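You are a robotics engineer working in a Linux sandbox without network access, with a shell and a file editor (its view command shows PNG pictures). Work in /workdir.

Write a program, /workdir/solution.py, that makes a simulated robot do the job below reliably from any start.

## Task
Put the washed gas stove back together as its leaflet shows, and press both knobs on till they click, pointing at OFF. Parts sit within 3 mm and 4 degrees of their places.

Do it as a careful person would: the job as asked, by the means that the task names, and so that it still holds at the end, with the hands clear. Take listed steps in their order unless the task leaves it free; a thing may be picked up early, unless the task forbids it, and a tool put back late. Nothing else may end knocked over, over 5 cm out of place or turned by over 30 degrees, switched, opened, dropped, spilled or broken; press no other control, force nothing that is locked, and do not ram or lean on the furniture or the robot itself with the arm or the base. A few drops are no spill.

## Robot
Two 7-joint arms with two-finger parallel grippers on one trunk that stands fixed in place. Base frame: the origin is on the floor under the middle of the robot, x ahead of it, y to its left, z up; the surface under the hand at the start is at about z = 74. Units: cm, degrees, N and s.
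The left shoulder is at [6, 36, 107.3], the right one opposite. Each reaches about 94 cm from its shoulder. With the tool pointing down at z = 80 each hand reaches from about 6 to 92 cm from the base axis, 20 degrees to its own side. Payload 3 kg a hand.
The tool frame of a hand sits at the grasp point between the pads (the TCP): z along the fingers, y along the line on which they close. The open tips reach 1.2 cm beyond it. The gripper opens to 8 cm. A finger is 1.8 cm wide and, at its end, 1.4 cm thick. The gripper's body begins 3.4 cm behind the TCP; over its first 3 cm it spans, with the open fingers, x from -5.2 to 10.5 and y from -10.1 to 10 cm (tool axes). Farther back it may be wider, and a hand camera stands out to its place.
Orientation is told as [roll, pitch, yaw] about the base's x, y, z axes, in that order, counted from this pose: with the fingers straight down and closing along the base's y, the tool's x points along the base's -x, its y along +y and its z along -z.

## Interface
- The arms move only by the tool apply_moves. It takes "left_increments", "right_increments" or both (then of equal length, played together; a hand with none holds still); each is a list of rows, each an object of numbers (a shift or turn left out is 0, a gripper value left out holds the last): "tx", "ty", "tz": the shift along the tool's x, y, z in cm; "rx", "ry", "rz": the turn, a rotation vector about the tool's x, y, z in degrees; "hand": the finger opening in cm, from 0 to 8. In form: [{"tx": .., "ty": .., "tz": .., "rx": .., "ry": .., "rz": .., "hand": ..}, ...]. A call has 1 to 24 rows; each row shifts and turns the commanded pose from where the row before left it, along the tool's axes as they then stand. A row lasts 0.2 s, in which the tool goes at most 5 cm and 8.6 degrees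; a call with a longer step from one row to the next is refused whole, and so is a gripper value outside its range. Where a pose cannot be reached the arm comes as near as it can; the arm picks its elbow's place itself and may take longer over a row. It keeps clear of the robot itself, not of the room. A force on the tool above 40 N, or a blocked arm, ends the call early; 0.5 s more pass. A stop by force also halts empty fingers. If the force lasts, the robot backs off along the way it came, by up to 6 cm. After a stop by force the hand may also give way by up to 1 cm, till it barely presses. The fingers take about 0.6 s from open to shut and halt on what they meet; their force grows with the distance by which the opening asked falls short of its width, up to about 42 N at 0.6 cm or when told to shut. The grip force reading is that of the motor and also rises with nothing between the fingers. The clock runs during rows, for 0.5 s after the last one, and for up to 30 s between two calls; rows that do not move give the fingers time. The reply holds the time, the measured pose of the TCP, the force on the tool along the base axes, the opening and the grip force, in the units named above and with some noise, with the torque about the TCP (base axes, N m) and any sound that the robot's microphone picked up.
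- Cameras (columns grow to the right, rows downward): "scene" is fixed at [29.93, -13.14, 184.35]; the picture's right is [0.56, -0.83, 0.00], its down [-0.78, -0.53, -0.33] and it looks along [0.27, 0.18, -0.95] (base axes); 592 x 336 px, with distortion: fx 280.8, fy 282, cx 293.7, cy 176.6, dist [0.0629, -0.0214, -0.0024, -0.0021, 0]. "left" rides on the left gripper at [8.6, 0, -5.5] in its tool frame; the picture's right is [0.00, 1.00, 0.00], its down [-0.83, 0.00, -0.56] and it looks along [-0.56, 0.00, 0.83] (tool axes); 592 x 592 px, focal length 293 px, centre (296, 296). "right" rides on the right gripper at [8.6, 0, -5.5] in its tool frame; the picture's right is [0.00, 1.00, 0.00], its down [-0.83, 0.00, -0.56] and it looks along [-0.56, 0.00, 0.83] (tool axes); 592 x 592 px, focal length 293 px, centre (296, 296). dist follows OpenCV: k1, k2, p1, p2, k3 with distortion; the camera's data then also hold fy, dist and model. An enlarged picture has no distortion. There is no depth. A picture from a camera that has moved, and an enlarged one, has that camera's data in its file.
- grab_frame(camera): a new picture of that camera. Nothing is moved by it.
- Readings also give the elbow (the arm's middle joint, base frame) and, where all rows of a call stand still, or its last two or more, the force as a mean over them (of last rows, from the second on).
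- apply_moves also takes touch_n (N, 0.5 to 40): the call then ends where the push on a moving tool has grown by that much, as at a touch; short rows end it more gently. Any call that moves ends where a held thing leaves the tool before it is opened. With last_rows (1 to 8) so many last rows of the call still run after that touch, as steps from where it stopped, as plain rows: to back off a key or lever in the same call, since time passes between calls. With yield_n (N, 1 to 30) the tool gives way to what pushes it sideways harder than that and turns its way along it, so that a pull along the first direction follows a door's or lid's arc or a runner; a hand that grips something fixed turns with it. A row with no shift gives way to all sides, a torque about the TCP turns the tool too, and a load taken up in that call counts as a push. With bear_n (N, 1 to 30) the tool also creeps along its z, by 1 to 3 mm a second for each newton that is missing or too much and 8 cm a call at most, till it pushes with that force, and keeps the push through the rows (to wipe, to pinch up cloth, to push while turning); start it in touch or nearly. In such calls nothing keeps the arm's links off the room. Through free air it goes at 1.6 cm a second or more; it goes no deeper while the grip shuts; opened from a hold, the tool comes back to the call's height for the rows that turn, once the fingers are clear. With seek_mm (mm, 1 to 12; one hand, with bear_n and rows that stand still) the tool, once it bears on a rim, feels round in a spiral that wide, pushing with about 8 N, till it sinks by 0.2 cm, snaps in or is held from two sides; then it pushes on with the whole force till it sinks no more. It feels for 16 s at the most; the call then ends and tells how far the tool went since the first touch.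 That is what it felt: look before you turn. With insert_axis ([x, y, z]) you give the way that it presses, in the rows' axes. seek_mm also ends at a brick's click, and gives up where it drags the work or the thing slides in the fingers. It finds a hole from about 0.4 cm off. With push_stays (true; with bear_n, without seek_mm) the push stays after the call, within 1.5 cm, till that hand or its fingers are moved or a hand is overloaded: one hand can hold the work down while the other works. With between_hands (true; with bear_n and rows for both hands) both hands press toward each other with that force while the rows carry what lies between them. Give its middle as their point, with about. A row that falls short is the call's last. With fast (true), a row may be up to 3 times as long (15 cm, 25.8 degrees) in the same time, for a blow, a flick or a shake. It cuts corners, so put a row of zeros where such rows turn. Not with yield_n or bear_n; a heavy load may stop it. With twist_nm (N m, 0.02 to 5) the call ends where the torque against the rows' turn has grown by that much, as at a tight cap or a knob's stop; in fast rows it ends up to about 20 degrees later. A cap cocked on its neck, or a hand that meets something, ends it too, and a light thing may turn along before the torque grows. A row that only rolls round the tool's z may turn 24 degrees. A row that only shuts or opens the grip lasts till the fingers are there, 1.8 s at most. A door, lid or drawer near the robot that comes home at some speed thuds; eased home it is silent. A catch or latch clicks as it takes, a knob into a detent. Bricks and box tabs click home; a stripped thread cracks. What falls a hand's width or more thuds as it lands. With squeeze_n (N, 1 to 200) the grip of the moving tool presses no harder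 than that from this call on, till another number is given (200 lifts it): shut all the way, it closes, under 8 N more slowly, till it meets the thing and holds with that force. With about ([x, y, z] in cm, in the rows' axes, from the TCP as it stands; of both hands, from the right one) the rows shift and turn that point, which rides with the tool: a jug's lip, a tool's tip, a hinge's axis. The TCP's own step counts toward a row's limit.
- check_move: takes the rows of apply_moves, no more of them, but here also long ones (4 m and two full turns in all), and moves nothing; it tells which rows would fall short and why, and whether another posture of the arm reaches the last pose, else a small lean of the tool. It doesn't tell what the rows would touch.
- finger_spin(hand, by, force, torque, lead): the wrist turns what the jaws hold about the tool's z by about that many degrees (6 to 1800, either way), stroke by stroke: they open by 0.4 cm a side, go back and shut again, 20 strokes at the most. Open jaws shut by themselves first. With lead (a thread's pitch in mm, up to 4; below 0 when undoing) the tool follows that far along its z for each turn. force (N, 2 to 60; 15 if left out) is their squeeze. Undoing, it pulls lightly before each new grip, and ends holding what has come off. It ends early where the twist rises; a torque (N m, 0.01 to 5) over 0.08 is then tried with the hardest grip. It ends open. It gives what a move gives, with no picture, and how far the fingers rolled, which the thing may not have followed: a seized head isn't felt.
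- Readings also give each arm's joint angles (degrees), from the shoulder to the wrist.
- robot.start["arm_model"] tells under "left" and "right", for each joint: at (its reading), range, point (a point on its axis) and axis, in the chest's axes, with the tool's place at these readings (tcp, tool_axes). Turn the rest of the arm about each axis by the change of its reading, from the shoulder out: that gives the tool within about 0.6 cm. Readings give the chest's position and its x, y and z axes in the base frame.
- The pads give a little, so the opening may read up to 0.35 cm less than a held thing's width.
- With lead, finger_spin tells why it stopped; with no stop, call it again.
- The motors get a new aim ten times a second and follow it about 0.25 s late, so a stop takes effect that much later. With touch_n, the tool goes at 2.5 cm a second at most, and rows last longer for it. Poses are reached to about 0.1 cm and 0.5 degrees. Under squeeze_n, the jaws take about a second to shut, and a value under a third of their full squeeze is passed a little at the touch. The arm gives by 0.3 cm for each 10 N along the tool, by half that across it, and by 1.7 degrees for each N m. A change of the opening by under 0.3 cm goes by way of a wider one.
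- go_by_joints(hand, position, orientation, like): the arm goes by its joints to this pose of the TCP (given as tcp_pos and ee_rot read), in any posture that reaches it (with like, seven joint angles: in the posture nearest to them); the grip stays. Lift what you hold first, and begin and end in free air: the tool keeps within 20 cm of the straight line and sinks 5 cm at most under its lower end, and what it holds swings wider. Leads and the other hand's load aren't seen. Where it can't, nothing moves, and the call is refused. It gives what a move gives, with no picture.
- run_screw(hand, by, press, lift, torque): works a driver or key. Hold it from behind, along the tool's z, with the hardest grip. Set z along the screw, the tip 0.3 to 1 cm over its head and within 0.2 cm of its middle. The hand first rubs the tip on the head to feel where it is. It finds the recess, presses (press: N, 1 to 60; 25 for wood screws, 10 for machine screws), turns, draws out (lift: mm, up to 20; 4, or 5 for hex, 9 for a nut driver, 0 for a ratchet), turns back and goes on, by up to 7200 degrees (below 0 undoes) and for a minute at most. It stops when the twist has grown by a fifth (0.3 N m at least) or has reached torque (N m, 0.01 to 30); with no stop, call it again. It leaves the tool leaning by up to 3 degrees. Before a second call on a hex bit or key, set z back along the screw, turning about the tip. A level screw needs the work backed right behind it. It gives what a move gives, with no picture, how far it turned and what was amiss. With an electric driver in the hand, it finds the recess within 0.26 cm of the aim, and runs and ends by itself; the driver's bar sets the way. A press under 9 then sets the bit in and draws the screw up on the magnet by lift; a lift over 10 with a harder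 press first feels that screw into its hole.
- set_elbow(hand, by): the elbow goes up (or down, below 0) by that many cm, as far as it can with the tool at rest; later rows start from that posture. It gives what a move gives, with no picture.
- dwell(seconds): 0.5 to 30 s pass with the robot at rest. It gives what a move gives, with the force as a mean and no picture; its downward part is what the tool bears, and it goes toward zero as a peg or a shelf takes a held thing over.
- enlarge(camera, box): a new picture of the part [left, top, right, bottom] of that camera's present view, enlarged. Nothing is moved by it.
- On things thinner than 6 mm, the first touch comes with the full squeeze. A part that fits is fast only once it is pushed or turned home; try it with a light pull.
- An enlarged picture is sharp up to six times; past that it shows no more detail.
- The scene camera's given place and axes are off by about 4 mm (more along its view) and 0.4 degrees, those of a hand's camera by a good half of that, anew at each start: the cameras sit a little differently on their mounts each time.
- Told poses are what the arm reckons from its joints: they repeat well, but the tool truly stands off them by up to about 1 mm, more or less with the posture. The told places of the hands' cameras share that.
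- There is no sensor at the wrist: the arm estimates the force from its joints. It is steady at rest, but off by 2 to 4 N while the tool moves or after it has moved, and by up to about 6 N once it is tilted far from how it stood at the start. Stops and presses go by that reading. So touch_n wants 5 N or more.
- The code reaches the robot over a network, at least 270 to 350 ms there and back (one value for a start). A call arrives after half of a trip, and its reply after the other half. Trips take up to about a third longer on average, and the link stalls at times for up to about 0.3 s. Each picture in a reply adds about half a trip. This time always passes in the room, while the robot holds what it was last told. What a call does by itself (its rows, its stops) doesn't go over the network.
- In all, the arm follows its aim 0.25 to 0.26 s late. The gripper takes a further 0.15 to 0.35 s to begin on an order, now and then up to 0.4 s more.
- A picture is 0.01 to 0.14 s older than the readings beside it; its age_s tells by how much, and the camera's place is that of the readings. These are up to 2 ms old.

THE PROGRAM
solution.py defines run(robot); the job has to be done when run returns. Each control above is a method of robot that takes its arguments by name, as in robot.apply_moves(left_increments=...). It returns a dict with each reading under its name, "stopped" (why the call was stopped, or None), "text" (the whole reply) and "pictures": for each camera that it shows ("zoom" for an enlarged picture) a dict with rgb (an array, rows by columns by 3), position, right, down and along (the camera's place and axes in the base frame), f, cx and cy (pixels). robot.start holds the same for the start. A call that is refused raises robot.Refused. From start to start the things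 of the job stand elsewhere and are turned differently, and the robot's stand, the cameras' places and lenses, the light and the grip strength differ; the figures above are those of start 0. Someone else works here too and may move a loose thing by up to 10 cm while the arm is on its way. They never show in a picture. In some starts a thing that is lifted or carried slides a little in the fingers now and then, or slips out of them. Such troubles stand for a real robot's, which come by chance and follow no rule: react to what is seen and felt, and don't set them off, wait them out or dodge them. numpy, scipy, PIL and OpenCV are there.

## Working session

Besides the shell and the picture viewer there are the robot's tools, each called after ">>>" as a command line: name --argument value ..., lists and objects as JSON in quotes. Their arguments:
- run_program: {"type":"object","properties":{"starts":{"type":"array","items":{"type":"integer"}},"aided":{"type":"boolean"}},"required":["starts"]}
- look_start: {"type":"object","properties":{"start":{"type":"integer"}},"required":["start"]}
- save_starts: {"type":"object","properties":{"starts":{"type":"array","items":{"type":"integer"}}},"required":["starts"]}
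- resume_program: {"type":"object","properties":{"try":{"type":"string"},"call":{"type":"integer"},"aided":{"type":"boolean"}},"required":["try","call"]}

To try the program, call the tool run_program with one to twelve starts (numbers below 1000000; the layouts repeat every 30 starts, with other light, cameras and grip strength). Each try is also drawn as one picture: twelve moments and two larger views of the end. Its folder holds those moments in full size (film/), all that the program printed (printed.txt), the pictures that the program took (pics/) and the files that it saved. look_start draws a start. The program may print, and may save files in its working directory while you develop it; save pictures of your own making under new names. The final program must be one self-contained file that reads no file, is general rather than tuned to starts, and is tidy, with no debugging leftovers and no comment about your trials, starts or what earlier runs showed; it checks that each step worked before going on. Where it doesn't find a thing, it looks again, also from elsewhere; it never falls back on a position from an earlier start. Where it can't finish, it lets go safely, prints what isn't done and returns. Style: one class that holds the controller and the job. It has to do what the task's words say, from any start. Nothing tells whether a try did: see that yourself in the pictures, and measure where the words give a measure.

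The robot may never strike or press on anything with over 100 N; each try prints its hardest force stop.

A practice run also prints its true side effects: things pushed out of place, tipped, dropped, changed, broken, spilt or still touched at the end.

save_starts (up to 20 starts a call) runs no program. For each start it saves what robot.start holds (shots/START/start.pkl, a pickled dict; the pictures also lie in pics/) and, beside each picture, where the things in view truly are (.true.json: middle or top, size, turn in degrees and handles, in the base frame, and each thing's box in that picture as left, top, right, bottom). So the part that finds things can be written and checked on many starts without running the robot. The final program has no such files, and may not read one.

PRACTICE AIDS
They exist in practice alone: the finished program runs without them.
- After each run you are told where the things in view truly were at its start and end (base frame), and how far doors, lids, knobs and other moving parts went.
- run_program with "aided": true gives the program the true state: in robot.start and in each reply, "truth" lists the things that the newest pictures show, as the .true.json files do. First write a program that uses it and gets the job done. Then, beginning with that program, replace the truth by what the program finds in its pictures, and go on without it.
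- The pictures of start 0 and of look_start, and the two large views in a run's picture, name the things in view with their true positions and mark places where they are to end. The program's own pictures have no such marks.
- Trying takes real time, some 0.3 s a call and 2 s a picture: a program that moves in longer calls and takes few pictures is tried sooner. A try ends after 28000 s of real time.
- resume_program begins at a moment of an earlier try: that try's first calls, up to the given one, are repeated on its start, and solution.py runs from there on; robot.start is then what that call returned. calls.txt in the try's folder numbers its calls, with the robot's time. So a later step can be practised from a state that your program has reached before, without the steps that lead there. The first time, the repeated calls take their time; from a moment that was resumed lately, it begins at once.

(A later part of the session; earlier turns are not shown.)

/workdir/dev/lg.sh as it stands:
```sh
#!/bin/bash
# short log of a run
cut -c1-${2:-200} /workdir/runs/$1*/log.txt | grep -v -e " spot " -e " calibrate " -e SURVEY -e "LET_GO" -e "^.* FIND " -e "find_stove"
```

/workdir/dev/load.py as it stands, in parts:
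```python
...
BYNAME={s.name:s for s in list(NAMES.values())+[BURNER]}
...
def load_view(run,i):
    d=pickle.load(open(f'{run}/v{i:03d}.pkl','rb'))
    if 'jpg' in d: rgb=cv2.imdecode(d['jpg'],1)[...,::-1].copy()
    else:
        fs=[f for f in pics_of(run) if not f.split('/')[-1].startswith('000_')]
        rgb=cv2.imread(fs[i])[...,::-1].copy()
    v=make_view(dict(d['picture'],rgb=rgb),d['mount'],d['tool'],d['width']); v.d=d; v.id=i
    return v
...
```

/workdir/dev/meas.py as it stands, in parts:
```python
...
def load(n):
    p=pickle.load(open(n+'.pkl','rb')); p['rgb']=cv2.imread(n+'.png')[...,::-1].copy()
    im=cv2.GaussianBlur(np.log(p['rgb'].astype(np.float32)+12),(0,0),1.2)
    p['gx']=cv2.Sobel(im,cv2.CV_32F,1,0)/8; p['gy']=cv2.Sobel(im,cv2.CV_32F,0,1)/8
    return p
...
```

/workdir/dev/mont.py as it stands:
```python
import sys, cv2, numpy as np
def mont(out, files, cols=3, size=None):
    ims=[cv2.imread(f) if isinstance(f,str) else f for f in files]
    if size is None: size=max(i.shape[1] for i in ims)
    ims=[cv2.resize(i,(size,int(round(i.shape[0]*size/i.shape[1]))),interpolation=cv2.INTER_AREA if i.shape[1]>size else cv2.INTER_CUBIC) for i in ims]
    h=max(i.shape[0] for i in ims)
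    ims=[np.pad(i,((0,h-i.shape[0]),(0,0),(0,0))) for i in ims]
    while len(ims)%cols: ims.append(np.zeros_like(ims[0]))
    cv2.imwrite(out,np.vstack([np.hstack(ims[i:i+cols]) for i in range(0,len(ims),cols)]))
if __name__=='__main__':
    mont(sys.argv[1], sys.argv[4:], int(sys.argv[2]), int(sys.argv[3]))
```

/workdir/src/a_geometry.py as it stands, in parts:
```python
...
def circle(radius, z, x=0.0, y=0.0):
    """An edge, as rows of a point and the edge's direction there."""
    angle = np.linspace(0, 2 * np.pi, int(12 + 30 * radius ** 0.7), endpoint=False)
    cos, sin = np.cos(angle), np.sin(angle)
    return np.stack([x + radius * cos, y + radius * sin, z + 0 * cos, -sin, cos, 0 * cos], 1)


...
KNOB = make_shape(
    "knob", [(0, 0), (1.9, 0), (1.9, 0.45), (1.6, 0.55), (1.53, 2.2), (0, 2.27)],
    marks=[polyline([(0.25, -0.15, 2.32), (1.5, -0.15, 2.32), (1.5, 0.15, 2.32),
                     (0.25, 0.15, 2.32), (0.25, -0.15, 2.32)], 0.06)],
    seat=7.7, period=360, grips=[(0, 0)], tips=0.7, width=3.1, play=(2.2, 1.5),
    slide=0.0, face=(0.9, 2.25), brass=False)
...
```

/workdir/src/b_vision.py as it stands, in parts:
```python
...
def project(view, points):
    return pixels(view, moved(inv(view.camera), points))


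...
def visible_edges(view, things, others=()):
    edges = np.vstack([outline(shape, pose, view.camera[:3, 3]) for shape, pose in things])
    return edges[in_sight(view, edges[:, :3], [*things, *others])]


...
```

```bash
cd /workdir && dev/lg.sh 008_start0 210 | grep -v -e "stove at hover" -e FIT_PART  -e "as much as was asked.*heard None" -e "spot_fallen" -e "LINE_UP" -e " pick " | sed 's/J \[.*//; s/cpu.*//' | head -150
```

```text
[10 21s] FIND_STOVE => True  
[23 60s] CALIBRATE right => True (65.37 11.07 73.84 h0.0 l0.0) mount [-0.09 -0.04 -0.03] [ 0.07 -0.14  0.14] 
[37 135s] CALIBRATE left => True (65.24 10.92 73.81 h-0.0 l0.0) mount [ 0.18  0.19 -0.16] [-0.18 -0.14  0.01] 
[41 163s] LOOK_FOR drip ring [53.63 36.25 73.72] => (53.62 36.22 73.82 h0.0 l0.0)  
[41 163s] PLAN drip ring (53.62 36.22 73.82 h0.0 l0.0) => [left (3.38 3.38 1.95 h-45.0 l0.0)]  
[47 181s] PICK left drip ring => (0.04 -4.84 2.11 h-44.8 l0.2) tool (56.92 39.64 79.29 h-44.8 l0.3) w 0.31 
[49 187s]    fit 20 in_hand drip ring [19] (65.28 10.96 83.46 h-15.0 l0.2) -> (65.26 10.91 83.47 h-14.9 l0.5) q0.64 TRUE [65.3, 11.0, 84.6] h-14 l0 foot 83.6
[51 195s] LOWER left drip ring => True tool (69.53 13.26 82.16 h-59.8 l0.4) w 0.31 
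[53 199s] PUT left drip ring => [65.29 10.83 80.08]  
[57 207s]    fit 21 inspect drip ring [20, 21] (65.24 10.92 80.01 h-0.0 l0.0) -> (65.39 10.87 80.07 h-0.0 l0.6) q0.59 TRUE [65.5, 10.9, 81.2] h-14 l0 foot 80.2
[57 207s] CHECK left drip ring => (0.15 -0.05 6.25 h-0.0 l0.6)  
[61 223s] LOOK_FOR burner base [76.21 34.88 73.81] => (76.21 34.92 73.80 h0.0 l0.0)  
[61 223s] PLAN burner base (76.21 34.92 73.80 h0.0 l0.0) => [left (-2.93 2.93 2.30 h45.0 l0.0)]  
[67 240s] PICK left burner base => None tool (73.25 37.77 79.57 h45.0 l0.4) w 0.00 
[71 248s] LOOK_FOR burner base [76.21 34.92 73.8 ] => (76.13 34.78 73.80 h-0.0 l0.0)  
[71 248s] PLAN burner base (76.13 34.78 73.80 h-0.0 l0.0) => [left (2.93 2.93 2.30 h-45.0 l0.0)]  
[77 265s] PICK left burner base => (-0.04 -4.17 2.28 h-44.9 l0.1) tool (79.04 37.76 79.60 h-44.9 l0.1) w 0.47 
[79 270s]    fit 29 in_hand burner base [28] (65.27 10.89 83.83 h-14.7 l0.3) -> (65.19 10.87 83.83 h-15.0 l0.3) q0.72 TRUE [65.3, 11.0, 85.1] h175 l0 foot 84.0
[81 278s] LOWER left burner base => True tool (68.94 13.07 83.00 h-60.2 l0.3) w 0.47 
[83 283s] PUT left burner base => [65.26 10.95 80.7 ]  
[87 290s]    fit 30 inspect burner base [29, 30] (65.24 10.92 80.41 h-0.0 l0.0) -> (65.28 10.95 80.44 h-0.0 l0.0) q0.78 TRUE [65.4, 11.0, 81.7] h174 l0 foot 80.6
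[87 290s] CHECK left burner base => (0.04 0.03 6.62 h0.0 l0.0)  
[91 305s] LOOK_FOR flame ring [81.35 47.97 73.81] => (81.28 47.96 73.83 h-0.0 l0.0)  
[91 305s] PLAN flame ring (81.28 47.96 73.83 h-0.0 l0.0) => [left (-2.69 -2.69 2.00 h-45.0 l0.0)]  
[97 322s] PICK left flame ring => (-0.05 3.75 1.98 h-44.9 l0.2) tool (78.55 45.30 79.28 h-44.9 l0.1) w 1.58 
[99 328s]    fit 34 in_hand flame ring [34] (65.32 10.92 85.66 h-29.9 l0.2) -> (65.33 10.96 85.64 h-29.6 l0.3) q0.80 TRUE [65.4, 11.0, 86.7] h158 l0 foot 85.8
[101 335s] LOWER left flame ring => True tool (61.57 9.95 84.27 h-75.2 l0.3) w 1.58 
[103 339s] PUT left flame ring => [65.23 10.91 82.28]  
[107 347s]    fit 35 inspect flame ring [35, 36] (65.24 10.92 82.11 h-0.0 l0.0) -> (65.17 10.89 82.14 h-0.0 l0.1) q0.87 TRUE [65.3, 11.0, 83.2] h157 l0 foot 82.3
[107 347s] CHECK left flame ring => (-0.07 -0.03 8.32 h-0.0 l0.1)  
[112 369s] LOOK_FOR ring cover [ 76.99 -12.42  73.87] => (76.93 -12.37 73.90 h0.0 l0.0)  
[112 369s] PLAN ring cover (76.93 -12.37 73.90 h0.0 l0.0) => [right (-3.46 0.93 1.40 h75.0 l0.0)]  
[118 387s] PICK right ring cover => None tool (73.48 -11.53 78.82 h75.1 l0.1) w 0.00 
[122 394s] LOOK_FOR ring cover [ 76.93 -12.37  73.9 ] => (76.73 -12.39 73.89 h-0.0 l0.0)  
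[122 394s] PLAN ring cover (76.73 -12.39 73.89 h-0.0 l0.0) => [right (-3.46 -0.93 1.40 h105.0 l0.0)]  
[128 413s] PICK right ring cover => (0.01 -3.66 1.44 h105.2 l0.1) tool (73.19 -13.40 78.77 h105.2 l0.1) w 2.39 
[130 418s]    fit 49 in_hand ring cover [43] (65.49 10.98 87.02 h-15.2 l0.1) -> (65.47 11.04 87.05 h-14.8 l0.3) q0.75 TRUE [65.4, 11.0, 87.7] h-172 l0 foot 87.1
[132 426s] LOWER right ring cover => True tool (61.80 11.07 84.94 h90.1 l0.2) w 2.39 
[134 430s] PUT right ring cover => [65.45 11.12 83.53]  
[138 438s]    fit 50 inspect ring cover [44, 45] (65.37 11.07 83.44 h0.0 l0.0) -> (65.40 11.13 83.54 h0.0 l0.2) q0.82 TRUE [65.4, 11.1, 84.1] h-172 l0 foot 83.6
[138 438s] CHECK right ring cover => (0.03 0.06 9.70 h-0.0 l0.2)  
[142 450s] LOOK_FOR crown [ 84.38 -26.1   73.84] => (84.33 -26.04 73.84 h-0.0 l0.0)  
[142 450s] PLAN crown (84.33 -26.04 73.84 h-0.0 l0.0) => [right (0.00 0.00 3.69 h15.0 l8.0)]  
[148 469s] PICK right crown => (0.56 0.02 3.65 h14.9 l8.1) tool (84.40 -26.01 80.97 h14.9 l8.1) w 4.00 
[151 477s]    fit 57 in_hand crown [49] (65.34 11.11 84.73 h60.1 l0.3) -> (65.43 11.00 84.81 h60.3 l0.5) q0.85 TRUE [65.4, 11.0, 86.6] h-137 l0 foot 84.9
[153 484s] LOWER right crown => True tool (65.27 11.18 86.05 h75.0 l8.3) w 4.00 
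[155 488s] PUT right crown => [65.34 11.05 82.44]  
[159 495s]    fit 58 inspect crown [50, 51] (65.37 11.07 81.24 h0.0 l0.0) -> (65.31 11.08 81.33 h0.0 l0.3) q0.81 TRUE [65.3, 11.0, 83.1] h-137 l0 foot 81.4
[159 495s] CHECK right crown => (-0.06 0.01 7.49 h-0.0 l0.3)  
[163 508s] LOOK_FOR crown cover [ 73.62 -23.36  73.85] => (73.51 -23.37 73.85 h-0.0 l0.0)  
[163 508s] PLAN crown cover (73.51 -23.37 73.85 h-0.0 l0.0) => [right (0.00 0.00 1.65 h60.0 l0.0)]  
[169 526s] PICK right crown cover => (-0.03 -0.06 1.71 h59.8 l0.3) tool (73.42 -23.38 78.97 h59.8 l0.3) w 4.28 
[171 531s]    fit 78 in_hand crown cover [55] (65.31 11.08 87.47 h29.9 l0.4) -> (65.36 10.94 87.51 h29.8 l0.5) q0.78 TRUE [65.3, 11.0, 88.3] h167 l0 foot 87.6
[173 538s] LOWER right crown cover => True tool (65.32 11.16 85.96 h89.7 l0.6) w 4.28 
[175 542s] PUT right crown cover => [65.42 11.04 84.29]  
[179 550s]    fit 79 inspect crown cover [56, 57] (65.37 11.07 83.94 h0.0 l0.0) -> (65.39 11.14 84.01 h0.0 l0.2) q0.83 TRUE [65.3, 11.1, 84.8] h167 l0 foot 84.1
[179 550s] CHECK right crown cover => (0.02 0.07 10.17 h0.0 l0.2)  
[183 589s] LOOK_FOR pan support [ 50.37 -22.75  73.75] => (50.44 -22.78 73.83 h84.0 l0.0)  
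[183 589s] PLAN pan support (50.44 -22.78 73.83 h84.0 l0.0) => [left (-3.68 3.68 4.80 h135.0 l0.0)]  
[191 622s] PICK left pan support => (5.17 -0.06 4.81 h135.0 l0.2) tool (46.32 -26.20 81.98 h-141.2 l0.1) w 0.59 
[192 625s]   ! apply_moves stopped in row 11 (left hand): the held thing left the tool; the commanded pose is now the measured one heard None [] [51.13, -18.94, 91.63] [-0.3, -0.1, 0.0] w 0.0
[192 625s]   travel failed left (68.94 7.29 89.61 h-45.0 l0.2) (51.13 -18.94 91.63 h-120.4 l0.4) [35.7, 39.7, 19.1, 85.8, -15.0, 56.9, -61.4] 0.0002912855977810181
[194 629s] PUT left pan support => [ 53.73 -14.44  86.85]  
[200 644s] LOOK_FOR pan support [ 53.73 -14.44  86.85] => (50.45 -22.98 73.79 h83.9 l0.0)  
[200 644s] PLAN pan support (50.45 -22.98 73.79 h83.9 l0.0) => [left (-3.68 3.68 4.80 h135.0 l0.0)]  
[208 676s] PICK left pan support => (5.17 -0.09 4.80 h135.0 l0.2) tool (46.28 -26.35 82.02 h-141.0 l0.4) w 0.59 
[211 684s]    fit 87 in_hand pan support [64] (65.32 10.94 84.83 h179.7 l0.3) -> (65.25 11.07 84.94 h179.6 l0.4) q0.58 TRUE [65.4, 11.0, 87.7] h-90 l0 foot 85.0
[213 694s] LOWER left pan support => True tool (69.03 7.20 86.07 h-44.8 l0.3) w 0.59 
[215 698s] PUT left pan support => [65.24 10.93 81.38]  
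[219 706s]    fit 88 inspect pan support [65, 66] (65.24 10.92 81.31 h-0.0 l0.0) -> (65.31 10.77 81.18 h0.2 l0.5) q0.69 TRUE [65.4, 10.9, 84.1] h-90 l0 foot 81.5
[219 706s] CHECK left pan support => (0.07 -0.15 7.36 h0.3 l0.5)  
[223 723s] LOOK_FOR knob [68.93 48.99 73.82] => (68.89 49.05 73.81 h-8.8 l0.0)  
[223 723s] PLAN knob (68.89 49.05 73.81 h-8.8 l0.0) => [left (0.00 0.00 1.90 h-45.0 l0.0)]  
[229 742s] PICK left knob => (0.04 0.06 1.93 h-45.0 l0.1) tool (68.90 48.96 79.13 h-54.1 l0.1) w 3.01 
[231 747s]    fit 100 in_hand knob [70] (53.92 21.61 85.08 h-0.0 l0.2) -> (54.18 21.10 85.16 h8.5 l2.7) q0.69 TRUE [54.3, 21.2, 86.4] h14 l1 foot 85.2
[233 750s]    fit 101 in_hand knob [71] (53.97 21.42 84.96 h-0.0 l0.2) -> (54.02 21.41 84.93 h1.3 l1.1) q0.72 TRUE [54.1, 21.5, 86.2] h5 l2 foot 85.0
[235 758s]   ! apply_moves stopped in row 14 (left hand): the force on the tool changed by as much as was asked; the commanded pose now l heard snap [] [53.75, 21.97, 83.46] [2.4, 0.9, -4.4] w 3.01
[236 760s] LOWER left knob => True tool (53.75 21.97 83.46 h-55.1 l1.0) w 3.01 
[238 765s] PUT left knob => [54.01 21.51 81.56]  
[242 773s]    fit 102 inspect knob [72, 73] (54.00 21.52 81.51 h-0.0 l0.0) -> (54.02 21.52 81.51 h3.2 l0.6) q0.77 TRUE [54.1, 21.6, 82.8] h3 l0 foot 81.7
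[242 773s] CHECK left knob => (-11.23 10.60 7.70 h3.2 l0.6)  
[248 800s] LOOK_FOR knob [68.93 48.99 73.82] => None  
[258 861s]    fit 122 inspect knob [80, 81] (102.34 -0.90 75.42 h145.3 l73.8) -> (102.63 -0.61 75.38 h142.8 l72.0) q0.22 TRUE [54.1, 21.6, 82.8] h3 l0 foot 81.7
[258 861s]    fit 123 inspect knob [80, 81] (101.57 1.55 76.46 h-81.4 l123.7) -> (101.56 1.72 76.15 h-84.4 l124.9) q0.20 TRUE [54.1, 21.6, 82.8] h3 l0 foot 81.7
[258 861s]    fit 124 inspect knob [80, 81] (101.68 1.34 76.23 h-88.6 l119.9) -> (101.56 1.39 75.88 h-88.9 l120.1) q0.21 TRUE [54.1, 21.6, 82.8] h3 l0 foot 81.7
[258 861s]    fit 125 inspect knob [80, 81] (101.37 -0.25 74.65 h41.8 l33.8) -> (101.04 -0.43 74.22 h43.0 l36.8) q0.20 TRUE [54.1, 21.6, 82.8] h3 l0 foot 81.7
[258 861s]    fit 126 inspect knob [80, 81] (101.55 1.57 76.48 h43.8 l124.5) -> (101.47 1.75 76.19 h43.5 l125.9) q0.20 TRUE [54.1, 21.6, 82.8] h3 l0 foot 81.7
[258 861s]    fit 127 inspect knob [80, 81] (101.70 1.36 76.10 h-86.8 l130.6) -> (101.65 1.29 76.19 h-76.4 l131.7) q0.18 TRUE [54.1, 21.6, 82.8] h3 l0 foot 81.7
[258 861s]    fit 128 inspect knob [80, 81] (100.80 0.93 76.49 h-35.7 l139.5) -> (100.74 0.62 76.49 h-32.8 l138.6) q0.20 TRUE [54.1, 21.6, 82.8] h3 l0 foot 81.7
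[258 861s]    fit 129 inspect knob [80, 81] (101.37 1.77 76.55 h97.6 l138.8) -> (101.33 1.78 76.70 h97.4 l142.0) q0.25 TRUE [54.1, 21.6, 82.8] h3 l0 foot 81.7
[258 861s] LOOK_FOR knob [101.25   5.13  73.81] => None  
[272 913s]    fit 154 inspect knob [87, 88] (91.88 14.62 76.80 h34.6 l144.5) -> (92.27 14.70 77.04 h26.0 l143.6) q0.33 TRUE [54.1, 21.6, 82.8] h3 l0 foot 81.7
[272 913s]    fit 155 inspect knob [87, 88] (93.92 14.37 73.80 h-32.7 l0.0) -> (94.03 14.52 73.93 h-33.2 l3.3) q0.22 TRUE [54.1, 21.6, 82.8] h3 l0 foot 81.7
[272 913s]    fit 156 inspect knob [87, 88] (91.92 13.88 76.68 h90.0 l141.1) -> (91.95 13.82 76.67 h95.9 l141.1) q0.37 TRUE [54.1, 21.6, 82.8] h3 l0 foot 81.7
[272 913s]    fit 157 inspect knob [87, 88] (92.09 14.17 76.42 h-47.5 l141.7) -> (92.26 14.27 76.76 h-48.8 l142.1) q0.35 TRUE [54.1, 21.6, 82.8] h3 l0 foot 81.7
[272 913s]    fit 158 inspect knob [87, 88] (92.00 13.75 76.75 h-0.5 l127.3) -> (91.99 13.68 77.23 h12.2 l127.8) q0.35 TRUE [54.1, 21.6, 82.8] h3 l0 foot 81.7
[272 913s]    fit 159 inspect knob [87, 88] (92.10 13.77 76.66 h42.3 l143.2) -> (91.86 13.52 76.86 h51.4 l142.0) q0.35 TRUE [54.1, 21.6, 82.8] h3 l0 foot 81.7
[272 913s]    fit 160 inspect knob [87, 88] (93.94 14.66 75.29 h-3.2 l73.8) -> (93.62 14.20 75.21 h-4.0 l73.5) q0.34 TRUE [54.1, 21.6, 82.8] h3 l0 foot 81.7
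[272 913s]    fit 161 inspect knob [87, 88] (93.97 14.73 75.38 h-146.5 l79.9) -> (93.96 14.85 75.59 h-149.8 l78.9) q0.29 TRUE [54.1, 21.6, 82.8] h3 l0 foot 81.7
[272 913s]    fit 162 inspect knob [87, 88] (92.04 13.85 76.35 h108.8 l129.3) -> (91.79 13.72 76.40 h108.8 l130.4) q0.37 TRUE [54.1, 21.6, 82.8] h3 l0 foot 81.7
[272 913s]    fit 163 inspect knob [87, 88] (95.06 14.56 75.70 h139.3 l90.6) -> (95.02 14.27 75.88 h144.1 l87.3) q0.23 TRUE [54.1, 21.6, 82.8] h3 l0 foot 81.7
[272 913s]    fit 164 inspect knob [87, 88] (92.09 13.67 76.47 h143.6 l112.5) -> (92.00 13.57 76.18 h144.7 l115.5) q0.37 TRUE [54.1, 21.6, 82.8] h3 l0 foot 81.7
[272 913s] LOOK_FOR knob [93.76 12.58 73.8 ] => None  
[285 967s]    fit 177 inspect knob [92, 93] (107.40 -5.14 76.30 h128.4 l127.0) -> (107.35 -5.00 76.29 h128.5 l131.9) q0.10 TRUE [54.1, 21.6, 82.8] h3 l0 foot 81.7
[285 967s]    fit 178 inspect knob [92, 93] (107.28 -3.33 76.43 h178.5 l126.9) -> (107.24 -3.14 76.46 h178.3 l128.0) q0.06 TRUE [54.1, 21.6, 82.8] h3 l0 foot 81.7
[285 967s]    fit 179 inspect knob [92, 93] (104.94 -5.19 75.13 h-129.3 l46.8) -> (104.90 -5.19 75.08 h-129.1 l36.5) q0.23 TRUE [54.1, 21.6, 82.8] h3 l0 foot 81.7
[285 967s]    fit 180 inspect knob [92, 93] (104.91 -5.23 75.16 h101.2 l47.2) -> (104.98 -4.71 75.02 h100.7 l36.5) q0.22 TRUE [54.1, 21.6, 82.8] h3 l0 foot 81.7
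[285 967s] LOOK_FOR knob [102.51  -2.2   73.81] => None  
[286 972s]   ! apply_moves  heard None ['right hand out of reach, approached as far as the arm can: row 5 (row 5: the arm is stretched; short by 1.3 cm and 0.0 degrees)'] [90.05, -4.83, 104.41] [-1.0, 0.1, 0.7]
[286 972s]   travel failed right (65.75 -32.50 109.36 h0.0 l8.0) (90.05 -4.83 104.41 h17.1 l32.0) [24.0, 67.9, -12.1, 26.4, 10.1, 54.3, 2.0] 0.004229592025607428
[298 1019s]   ! apply_moves  heard None ['left hand out of reach, approached as far as the arm can: row 9 (row 9: the arm is stretched; short by 1.5 cm and 6.0 degrees)'] [81.25, 7.5, 111.86] [-0.1, 1.2, -1.7] 
[298 1019s]   travel failed left (103.67 -7.55 97.88 h-21.3 l8.0) (81.25 7.50 111.86 h-64.7 l20.0) [20.4, 57.1, 16.1, 27.5, -31.6, 87.7, -37.4] inf
[300 1021s]   ! apply_moves  heard None ['left hand out of reach, approached as far as the arm can: row 1 (row 1: the arm is stretched; short by 1.2 cm and 2.0 degrees)'] [81.28, 7.55, 111.78] [-0.5, 0.3, -1.6]
[301 1021s]    fit 196 inspect knob [99, 100] (107.05 -1.05 75.90 h63.2 l80.2) -> (106.57 -1.80 75.94 h59.9 l84.4) q0.36 TRUE [54.1, 21.6, 82.8] h3 l0 foot 81.7
[301 1021s]    fit 197 inspect knob [99, 100] (105.97 0.75 76.24 h-5.9 l137.7) -> (106.28 0.88 76.44 h-8.0 l139.1) q0.09 TRUE [54.1, 21.6, 82.8] h3 l0 foot 81.7
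[301 1021s]    fit 198 inspect knob [99, 100] (108.39 -4.35 75.88 h153.6 l105.0) -> (108.28 -4.81 75.83 h158.6 l100.7) q0.27 TRUE [54.1, 21.6, 82.8] h3 l0 foot 81.7
[301 1021s]    fit 199 inspect knob [99, 100] (107.22 -4.20 75.74 h36.2 l100.5) -> (107.38 -4.50 75.89 h43.9 l100.6) q0.27 TRUE [54.1, 21.6, 82.8] h3 l0 foot 81.7
[301 1021s] LOOK_FOR knob [101.87   1.14  73.85] => None  
[312 1064s]    fit 205 inspect knob [104, 105] (89.84 26.50 77.17 h19.0 l150.2) -> (89.89 26.43 77.44 h39.6 l150.9) q0.39 TRUE [54.1, 21.6, 82.8] h3 l0 foot 81.7
[312 1064s]    fit 206 inspect knob [104, 105] (91.58 26.74 73.82 h124.0 l0.0) -> (91.14 26.80 73.65 h121.3 l2.7) q0.24 TRUE [54.1, 21.6, 82.8] h3 l0 foot 81.7
[312 1064s]    fit 207 inspect knob [104, 105] (90.47 25.69 73.82 h-10.1 l0.0) -> (90.82 25.76 74.03 h-11.1 l3.9) q0.21 TRUE [54.1, 21.6, 82.8] h3 l0 foot 81.7
[312 1064s]    fit 208 inspect knob [104, 105] (90.30 26.17 76.60 h-46.4 l150.6) -> (90.39 26.09 76.67 h-48.1 l147.8) q0.35 TRUE [54.1, 21.6, 82.8] h3 l0 foot 81.7
[312 1064s]    fit 209 inspect knob [104, 105] (91.97 25.17 76.66 h142.3 l124.3) -> (92.10 25.36 76.56 h148.7 l126.0) q0.34 TRUE [54.1, 21.6, 82.8] h3 l0 foot 81.7
[312 1064s]    fit 210 inspect knob [104, 105] (89.93 26.94 75.59 h140.2 l53.7) -> (90.27 27.26 75.56 h141.9 l53.8) q0.36 TRUE [54.1, 21.6, 82.8] h3 l0 foot 81.7
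[312 1064s]    fit 211 inspect knob [104, 105] (91.41 25.65 74.24 h43.7 l17.0) -> (91.53 25.40 74.29 h45.5 l19.7) q0.26 TRUE [54.1, 21.6, 82.8] h3 l0 foot 81.7
[312 1064s]    fit 212 inspect knob [104, 105] (90.82 26.05 76.22 h-151.8 l160.4) -> (91.14 25.70 76.28 h-150.7 l155.9) q0.21 TRUE [54.1, 21.6, 82.8] h3 l0 foot 81.7
[312 1064s]    fit 213 inspect knob [104, 105] (89.36 26.81 75.90 h165.3 l88.3) -> (89.35 27.02 75.83 h166.2 l85.8) q0.29 TRUE [54.1, 21.6, 82.8] h3 l0 foot 81.7
[312 1064s] LOOK_FOR knob [93.3  34.24 73.85] => None  
[320 1087s] LOOK_FOR knob [37.18 46.73 73.81] => (37.17 46.74 73.81 h43.7 l0.0)  
[320 1087s] PLAN knob (37.17 46.74 73.81 h43.7 l0.0) => [left (0.00 0.00 2.05 h-105.0 l16.0)]  
[327 1109s] PICK left knob => (-0.57 0.01 2.05 h-104.8 l15.9) tool (37.20 46.70 79.33 h-61.0 l15.9) w 3.07 
[330 1118s]    fit 217 in_hand knob [111] (53.99 0.26 84.86 h0.0 l0.1) -> (53.98 0.34 84.83 h-1.2 l3.7) q0.75 TRUE [54.0, 0.4, 86.2] h-5 l2 foot 84.9
[332 1122s]    fit 218 in_hand knob [112] (54.01 0.34 85.01 h-0.3 l0.2) -> (54.04 0.35 85.02 h0.1 l0.8) q0.72 TRUE [54.1, 0.4, 86.3] h-4 l2 foot 85.1
[334 1130s]   ! apply_moves stopped in row 16 (left hand): the force on the tool changed by as much as was asked; the commanded pose now l heard snap [] [54.07, 0.3, 83.73] [0.8, 0.2, -1.2] w 3.04
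[335 1132s] LOWER left knob => True tool (54.08 0.31 83.73 h-104.0 l12.5) w 3.04 
[337 1137s] PUT left knob => [54.04  0.3  81.58]  
[341 1145s]    fit 219 inspect knob [113, 114] (53.99 0.32 81.51 h-0.0 l0.0) -> (54.00 0.34 81.56 h-4.0 l0.9) q0.80 TRUE [54.1, 0.4, 82.8] h-4 l0 foot 81.7
[341 1145s] CHECK left knob => None  
[351 1182s]    fit 244 inspect knob [118, 119] (54.00 0.33 81.56 h-2.0 l2.0) -> (54.01 0.33 81.58 h-3.7 l1.4) q0.80 TRUE [54.1, 0.4, 82.8] h-4 l0 foot 81.7
[351 1182s]    fit 245 inspect knob [118, 119] (54.00 0.33 81.56 h-1.7 l2.0) -> (54.01 0.33 81.59 h-3.7 l1.4) q0.80 TRUE [54.1, 0.4, 82.8] h-4 l0 foot 81.7
[351 1182s]    fit 246 inspect knob [118, 119] (54.01 0.33 81.56 h-1.3 l1.8) -> (54.00 0.33 81.59 h-3.7 l1.3) q0.81 TRUE [54.1, 0.4, 82.8] h-4 l0 foot 81.7
[351 1182s]    fit 247 inspect knob [118, 119] (54.02 0.34 81.56 h-0.4 l2.2) -> (54.00 0.33 81.59 h-3.7 l1.3) q0.80 TRUE [54.1, 0.4, 82.8] h-4 l0 foot 81.7
[351 1182s] LOOK_FOR knob [54.04  0.3  81.58] => (54.00 0.33 81.59 h-3.7 l1.3)  
[351 1182s] PLAN knob (54.00 0.33 81.59 h-3.7 l1.3) => [right (0.00 0.00 1.90 h90.0 l0.0)]  
[358 1207s]   ! apply_moves  heard pop [] [54.07, 0.39, 87.01] [-0.6, -0.1, -1.6] w 3.04
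[358 1207s] PICK right knob => (-0.02 -0.07 1.98 h89.9 l0.2) tool (54.07 0.39 87.01 h85.7 l1.6) w 3.04 
[360 1210s]    fit 249 in_hand knob [121] (54.15 0.48 85.03 h0.1 l0.1) -> (54.14 0.43 85.08 h-2.3 l0.4) q0.73 TRUE [54.1, 0.5, 86.3] h0 l1 foot 85.1
[362 1214s]    fit 250 in_hand knob [122] (54.12 0.47 85.05 h0.0 l0.2) -> (54.15 0.51 85.03 h-1.9 l0.7) q0.72 TRUE [54.1, 0.5, 86.3] h3 l1 foot 85.1
[364 1223s]   ! apply_moves stopped in row 15 (right hand): the force on the tool changed by as much as was asked; the commanded pose now  heard snap [] [54.06, 0.43, 83.56] [-1.5, -2.1, -1.3] w 3.01
[365 1226s] LOWER right knob => True tool (54.06 0.43 83.56 h94.5 l0.4) w 3.01 
```

```bash
cd /workdir && cat >> dev/load.py <<'EOF'
def refit(run,k,spread=None):
    f=pickle.load(open(run+'/fits.pkl','rb'))[k]
    vs=[load_view(run,i) for i in f['views']]
    for v,c in zip(vs,f['cams']): v.camera=c
    f['things']=[(BYNAME[n],p) for n,p in f['things']]; f['others']=[(BYNAME[n],p) for n,p in f['others']]
    return f,vs
def crop(v,things,others,r,size=400):
    s,p=things[0]; c=project(v,(p@(0,0,s.height/2,1))[None,:3])[0]; h=v.f*r/norm(v.camera[:3,3]-p[:3,3]); k=size/2/h
    M=np.array([[k,0,size/2-k*c[0]],[0,k,size/2-k*c[1]]])
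    im=cv2.warpAffine(v.rgb[...,::-1].copy(),M,(size,size),flags=cv2.INTER_CUBIC)
    e=visible_edges(v,things,others)
    if len(e):
        for u,w in project(v,e[:,:3])@M[:,:2].T+M[:,2]: cv2.circle(im,(int(u*8),int(w*8)),5,(0,255,0),-1,cv2.LINE_AA,3)
    return im
EOF
cat > dev/k1.py <<'EOF'
exec(open('/workdir/dev/load.py').read())
ims=[]
for run,ks in (('runs/008_start0',(100,101,217,218,249,250)),('runs/008_start3',(237,238))):
  for k in ks:
    f,vs=refit(run,k)
    ims.append(crop(vs[0],[(KNOB,f['result'][0])],f['others'],2.6))
mont('dev/o.png',ims,4)
EOF
python3 dev/k1.py; dev/lg.sh 008_start0 210 | grep -e CHECK -e "heard [sp]" -e stopped -e PICK -e LOWER | grep -v "as much as was asked.*heard None" | tail -42 | sed 's/J \[.*//; s/cpu.*//'
```

```text
[335 1132s] LOWER left knob => True tool (54.08 0.31 83.73 h-104.0 l12.5) w 3.04 
[341 1145s] CHECK left knob => None  
[358 1207s]   ! apply_moves  heard pop [] [54.07, 0.39, 87.01] [-0.6, -0.1, -1.6] w 3.04
[358 1207s] PICK right knob => (-0.02 -0.07 1.98 h89.9 l0.2) tool (54.07 0.39 87.01 h85.7 l1.6) w 3.04 
[364 1223s]   ! apply_moves stopped in row 15 (right hand): the force on the tool changed by as much as was asked; the commanded pose now  heard snap [] [54.06, 0.43, 83.56] [-1.5, -2.1, -1.3] w 3.01
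[365 1226s] LOWER right knob => True tool (54.06 0.43 83.56 h94.5 l0.4) w 3.01 
[371 1238s] CHECK right knob => None  
[389 1307s]   ! apply_moves  heard pop [] [54.11, 0.52, 86.87] [-0.8, -0.6, -2.0] w 3.1
[389 1307s] PICK right knob => (-0.02 -0.09 1.89 h74.8 l0.1) tool (54.11 0.52 86.87 h79.1 l1.5) w 3.10 
[395 1321s]   ! apply_moves stopped in row 14 (right hand): the force on the tool changed by as much as was asked; the commanded pose now  heard snap [] [54.08, 0.49, 83.44] [-0.3, -0.1, -2.6] w 3.1
[396 1324s] LOWER right knob => True tool (54.08 0.49 83.44 h78.9 l1.0) w 3.10 
[402 1335s] CHECK right knob => None  
[420 1407s]   ! apply_moves  heard pop [] [54.19, 0.49, 86.93] [-2.7, -1.2, 0.1] w 3.1
[420 1407s] PICK right knob => (0.01 -0.08 1.94 h75.1 l0.3) tool (54.19 0.49 86.93 h78.7 l1.3) w 3.10 
[426 1423s]   ! apply_moves stopped in row 14 (right hand): the force on the tool changed by as much as was asked; the commanded pose now  heard snap [] [54.1, 0.52, 83.51] [-1.2, -1.3, -4.1] w 3.1
[427 1425s] LOWER right knob => True tool (54.10 0.52 83.50 h79.5 l1.4) w 3.10 
[433 1438s] CHECK right knob => None  
[451 1510s]   ! apply_moves  heard pop [] [54.09, 0.38, 86.94] [-1.1, -0.2, -1.9] w 3.1
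[451 1510s] PICK right knob => (-0.06 -0.07 1.88 h75.2 l0.4) tool (54.09 0.38 86.94 h79.2 l1.0) w 3.10 
[457 1524s]   ! apply_moves stopped in row 14 (right hand): the force on the tool changed by as much as was asked; the commanded pose now  heard snap [] [54.07, 0.43, 83.48] [-0.3, -1.0, -1.8] w 3.1
[458 1526s] LOWER right knob => True tool (54.06 0.43 83.48 h78.9 l0.9) w 3.10 
[464 1538s] CHECK right knob => None  
[482 1606s]   ! apply_moves  heard pop [] [54.15, 0.5, 86.95] [-1.3, -1.2, -1.9] w 3.1
[482 1606s] PICK right knob => (0.01 -0.05 1.88 h75.4 l0.4) tool (54.15 0.50 86.95 h79.1 l0.1) w 3.10 
[488 1620s]   ! apply_moves stopped in row 14 (right hand): the force on the tool changed by as much as was asked; the commanded pose now  heard snap [] [54.14, 0.57, 83.46] [-0.2, -0.1, -0.6] w 3.1
[489 1622s] LOWER right knob => True tool (54.14 0.57 83.46 h79.5 l1.9) w 3.10 
[495 1634s] CHECK right knob => None  
[513 1702s]   ! apply_moves  heard pop [] [54.11, 0.48, 86.9] [-0.8, -1.1, -0.8] w 3.1
[513 1702s] PICK right knob => (0.04 -0.07 1.91 h74.9 l0.3) tool (54.11 0.48 86.90 h78.5 l1.6) w 3.10 
[519 1716s]   ! apply_moves stopped in row 14 (right hand): the force on the tool changed by as much as was asked; the commanded pose now  heard snap [] [54.13, 0.55, 83.49] [-2.0, -2.5, -1.0] w 3.1
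[520 1719s] LOWER right knob => True tool (54.13 0.55 83.49 h79.4 l0.9) w 3.10 
[526 1731s] CHECK right knob => None  
[528 1737s]   ! apply_moves stopped in row 9 (left hand): the force on the tool passed its limit at 40 N (the readings are from after the  heard None ['left hand out of reach, approached as far as the arm can: 
[530 1739s]   ! apply_moves stopped in row 4 (left hand): the force on the tool passed its limit at 40 N (the readings are from after the  heard None ['left hand out of reach, approached as far as the arm can: 
[532 1744s]   ! apply_moves stopped in row 7 (right hand): the force on the tool passed its limit at 41 N (the readings are from after the heard None ['left hand out of reach, approached as far as the arm can: 
[534 1761s]   ! apply_moves stopped in row 3 (left hand): the force on the tool passed its limit at 51 N (the readings are from after the  heard None ['left hand out of reach, approached as far as the arm can: 
[536 1763s]   ! apply_moves stopped in row 3 (left hand): the force on the tool passed its limit at 40 N (the readings are from after the  heard None ['left hand out of reach, approached as far as the arm can: 
[544 1786s]   ! apply_moves  heard pop [] [54.09, 0.63, 86.85] [-1.5, -0.8, -2.1] w 3.07
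[544 1786s] PICK right knob => (0.04 -0.10 1.91 h74.9 l0.1) tool (54.09 0.63 86.85 h83.3 l3.5) w 3.07 
[552 1804s]   ! apply_moves stopped in row 14 (right hand): the force on the tool changed by as much as was asked; the commanded pose now  heard snap [] [54.1, 0.72, 83.49] [-4.3, -1.3, -0.4] w 3.07
[553 1806s] LOWER right knob => True tool (54.10 0.72 83.48 h82.1 l2.6) w 3.07 
[559 1818s] CHECK right knob => (-11.27 -10.63 7.77 h2.8 l1.3)  
```

View /workdir/dev/o.png

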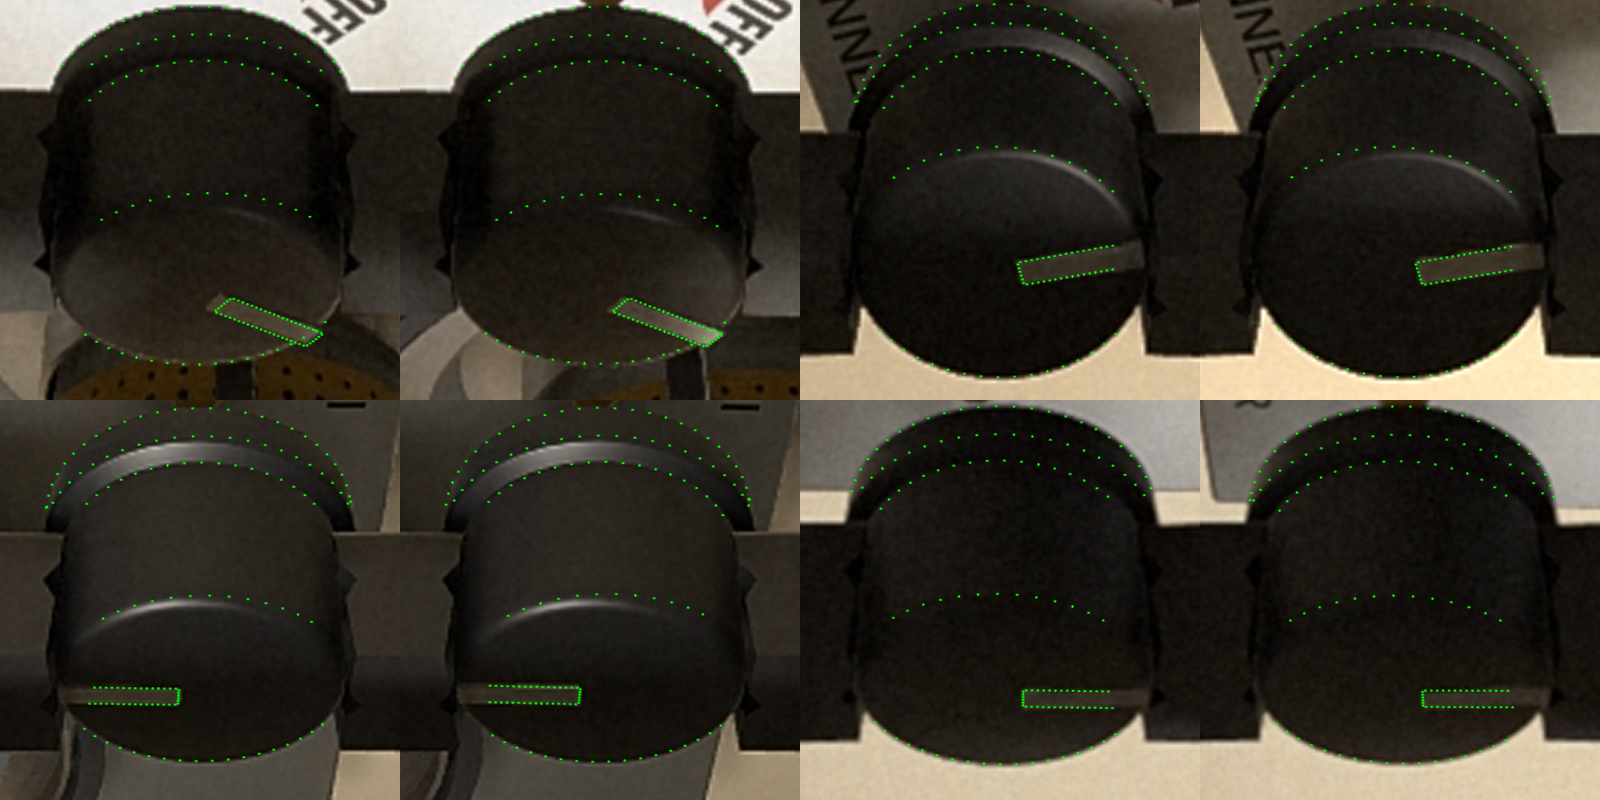

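```bash
cd /workdir && grep -n -e "^\[49[5-9]" -e "^\[5[0-4][0-9]" runs/008_start0/log.txt | grep -v " fit " | cut -c1-420; ls runs/008_start0/film
```

```text
586:[495 1634s] CHECK right knob => None  cpu 1
614:[506 1679s] LOOK_FOR knob [54.18  0.53 81.62] => (53.99 0.35 81.59 h4.1 l1.3)  cpu 16
615:[506 1679s] FIND knob [54.18  0.53 81.62] => (53.99 0.35 81.59 h4.1 l1.3)  cpu 16
616:[506 1679s] PLAN knob (53.99 0.35 81.59 h4.1 l1.3) => [right (0.00 0.00 1.90 h75.0 l0.0)]  cpu 0
618:[513 1702s]   ! apply_moves  heard pop [] [54.11, 0.48, 86.9] [-0.8, -1.1, -0.8] w 3.1
619:[513 1702s] PICK right knob => (0.04 -0.07 1.91 h74.9 l0.3) tool (54.11 0.48 86.90 h78.5 l1.6) w 3.10 J [151, -74, -99, 111, -80, 76, 1] cpu 0
621:[515 1706s]    stove at hover (0.02 -0.01 0.08 h0.0 l0.0) q0.54
623:[517 1709s]    stove at hover (0.03 -0.00 0.07 h-0.0 l0.0) q0.53
624:[517 1709s] LINE_UP right knob => [(0.08 -0.11 1.86 h79.3 l1.3) [0.0 (54.13 0.46 81.54 h0.0 l0.0) 0.0]] tool (54.07 0.55 86.93 h77.4 l0.6) w 3.10 J [152, -75, -98, 109, -77, 77, 1] cpu 1
625:[519 1716s]   ! apply_moves stopped in row 14 (right hand): the force on the tool changed by as much as was asked; the commanded pose now  heard snap [] [54.13, 0.55, 83.49] [-2.0, -2.5, -1.0] w 3.1
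626:[520 1719s] LOWER right knob => True tool (54.13 0.55 83.49 h79.4 l0.9) w 3.10 J [153, -76, -102, 109, -80, 75, -1] cpu 0
627:[522 1723s] LET_GO right knob => None tool (54.10 0.54 86.40 h79.5 l1.2) w 4.59 J [152, -75, -99, 109, -77, 76, -2] cpu 0
628:[522 1723s] PUT right knob => [54.2   0.46 81.63]  cpu 1
630:[526 1731s] CHECK right knob => None  cpu 1
631:[527 1734s]   ! apply_moves  heard None ['right hand out of reach, approached as far as the arm can: row 4 (row 4: joint 1 at its end (1 is at the shoulder); short by 0.7 cm and 0.0 degrees)'] [52.89, 5.56, 106.08] [-0.6, -1.3, -1.5] w 8.0
632:[527 1734s]   travel failed right (42.00 -44.00 108.00 h0.0 l0.0) (52.89 5.56 106.08 h37.4 l7.8) [163.8, -56.5, -92.9, 89.4, -52.0, 94.4, 34.5] 0.0008800333900965476
633:[528 1737s]   ! apply_moves stopped in row 9 (left hand): the force on the tool passed its limit at 40 N (the readings are from after the  heard None ['left hand out of reach, approached as far as the arm can: row 9 (row 9: the arm would meet the other arm; short by 2.2 cm and 2.0 degrees)'] [46.9, 19.56, 108.04] [-0.4, 0.7, 0.8] w 7.94
634:[528 1737s]   travel failed left (51.20 -1.06 98.82 h-36.4 l0.0) (46.90 19.56 108.04 h-19.8 l0.4) [11.4, -19.2, 10.0, 137.5, 3.3, 61.3, -0.5] 0.004174203596156379
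635:[530 1739s]   ! apply_moves stopped in row 4 (left hand): the force on the tool passed its limit at 40 N (the readings are from after the  heard None ['left hand out of reach, approached as far as the arm can: row 3 (row 3: the arm would meet the other arm; short by 1.6 cm and 1.0 degrees)'] [47.95, 17.42, 106.79] [-0.7, 1.8, -1.3] w 7.94
636:[532 1744s]   ! apply_moves stopped in row 7 (right hand): the force on the tool passed its limit at 41 N (the readings are from after the heard None ['left hand out of reach, approached as far as the arm can: row 6 (row 6: the arm would meet the other arm; short by 1.2 cm and 7.0 degrees)'] [50.51, 14.44, 106.98] [-0.7, 2.2, -1.0] w 7.94
637:[532 1744s]   travel failed left (55.09 1.67 98.82 h-126.4 l0.0) (50.51 14.44 106.98 h-51.5 l5.9) [15.8, -9.8, 8.1, 130.4, 8.2, 57.8, -32.0] 0.003677401922865075
662:[534 1761s]   ! apply_moves stopped in row 3 (left hand): the force on the tool passed its limit at 51 N (the readings are from after the  heard None ['left hand out of reach, approached as far as the arm can: row 3 (row 3: the arm would meet the other arm; short by 4.0 cm and 4.0 degrees)'] [50.89, 12.82, 106.85] [1.6, -0.8, -1.5] w 7.94
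663:[534 1761s]   travel failed left (52.55 -5.66 94.03 h-37.2 l8.0) (50.89 12.82 106.85 h-50.3 l5.5) [16.0, -8.1, 9.3, 128.6, 7.9, 58.1, -29.2] 0.004576588170599051
664:[536 1763s]   ! apply_moves stopped in row 3 (left hand): the force on the tool passed its limit at 40 N (the readings are from after the  heard None ['left hand out of reach, approached as far as the arm can: row 3 (row 3: the arm would meet the other arm; short by 2.6 cm and 3.0 degrees)'] [51.63, 12.34, 106.0] [0.1, 0.3, -1.4] w 7.94
672:[537 1763s] LOOK_FOR knob [54.2   0.46 81.63] => (54.02 0.25 81.38 h8.5 l3.4)  cpu 18
673:[537 1763s] FIND knob [54.2   0.46 81.63] => (54.02 0.25 81.38 h8.5 l3.4)  cpu 18
674:[537 1763s] PLAN knob (54.02 0.25 81.38 h8.5 l3.4) => [right (0.00 0.00 1.90 h75.0 l0.0)]  cpu 0
676:[544 1786s]   ! apply_moves  heard pop [] [54.09, 0.63, 86.85] [-1.5, -0.8, -2.1] w 3.07
677:[544 1786s] PICK right knob => (0.04 -0.10 1.91 h74.9 l0.1) tool (54.09 0.63 86.85 h83.3 l3.5) w 3.07 J [150, -73, -100, 111, -77, 71, -5] cpu 0
679:[546 1789s]    stove at hover (0.01 -0.00 0.08 h-0.0 l0.0) q0.54
681:[548 1792s]    stove at hover (-0.00 -0.01 0.09 h-0.0 l0.0) q0.52
00_0s.png
01_40s.png
02_108s.png
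03_181s.png
04_261s.png
05_379s.png
06_617s.png
07_868s.png
08_1142s.png
09_1347s.png
10_1579s.png
11_1822s.png
```

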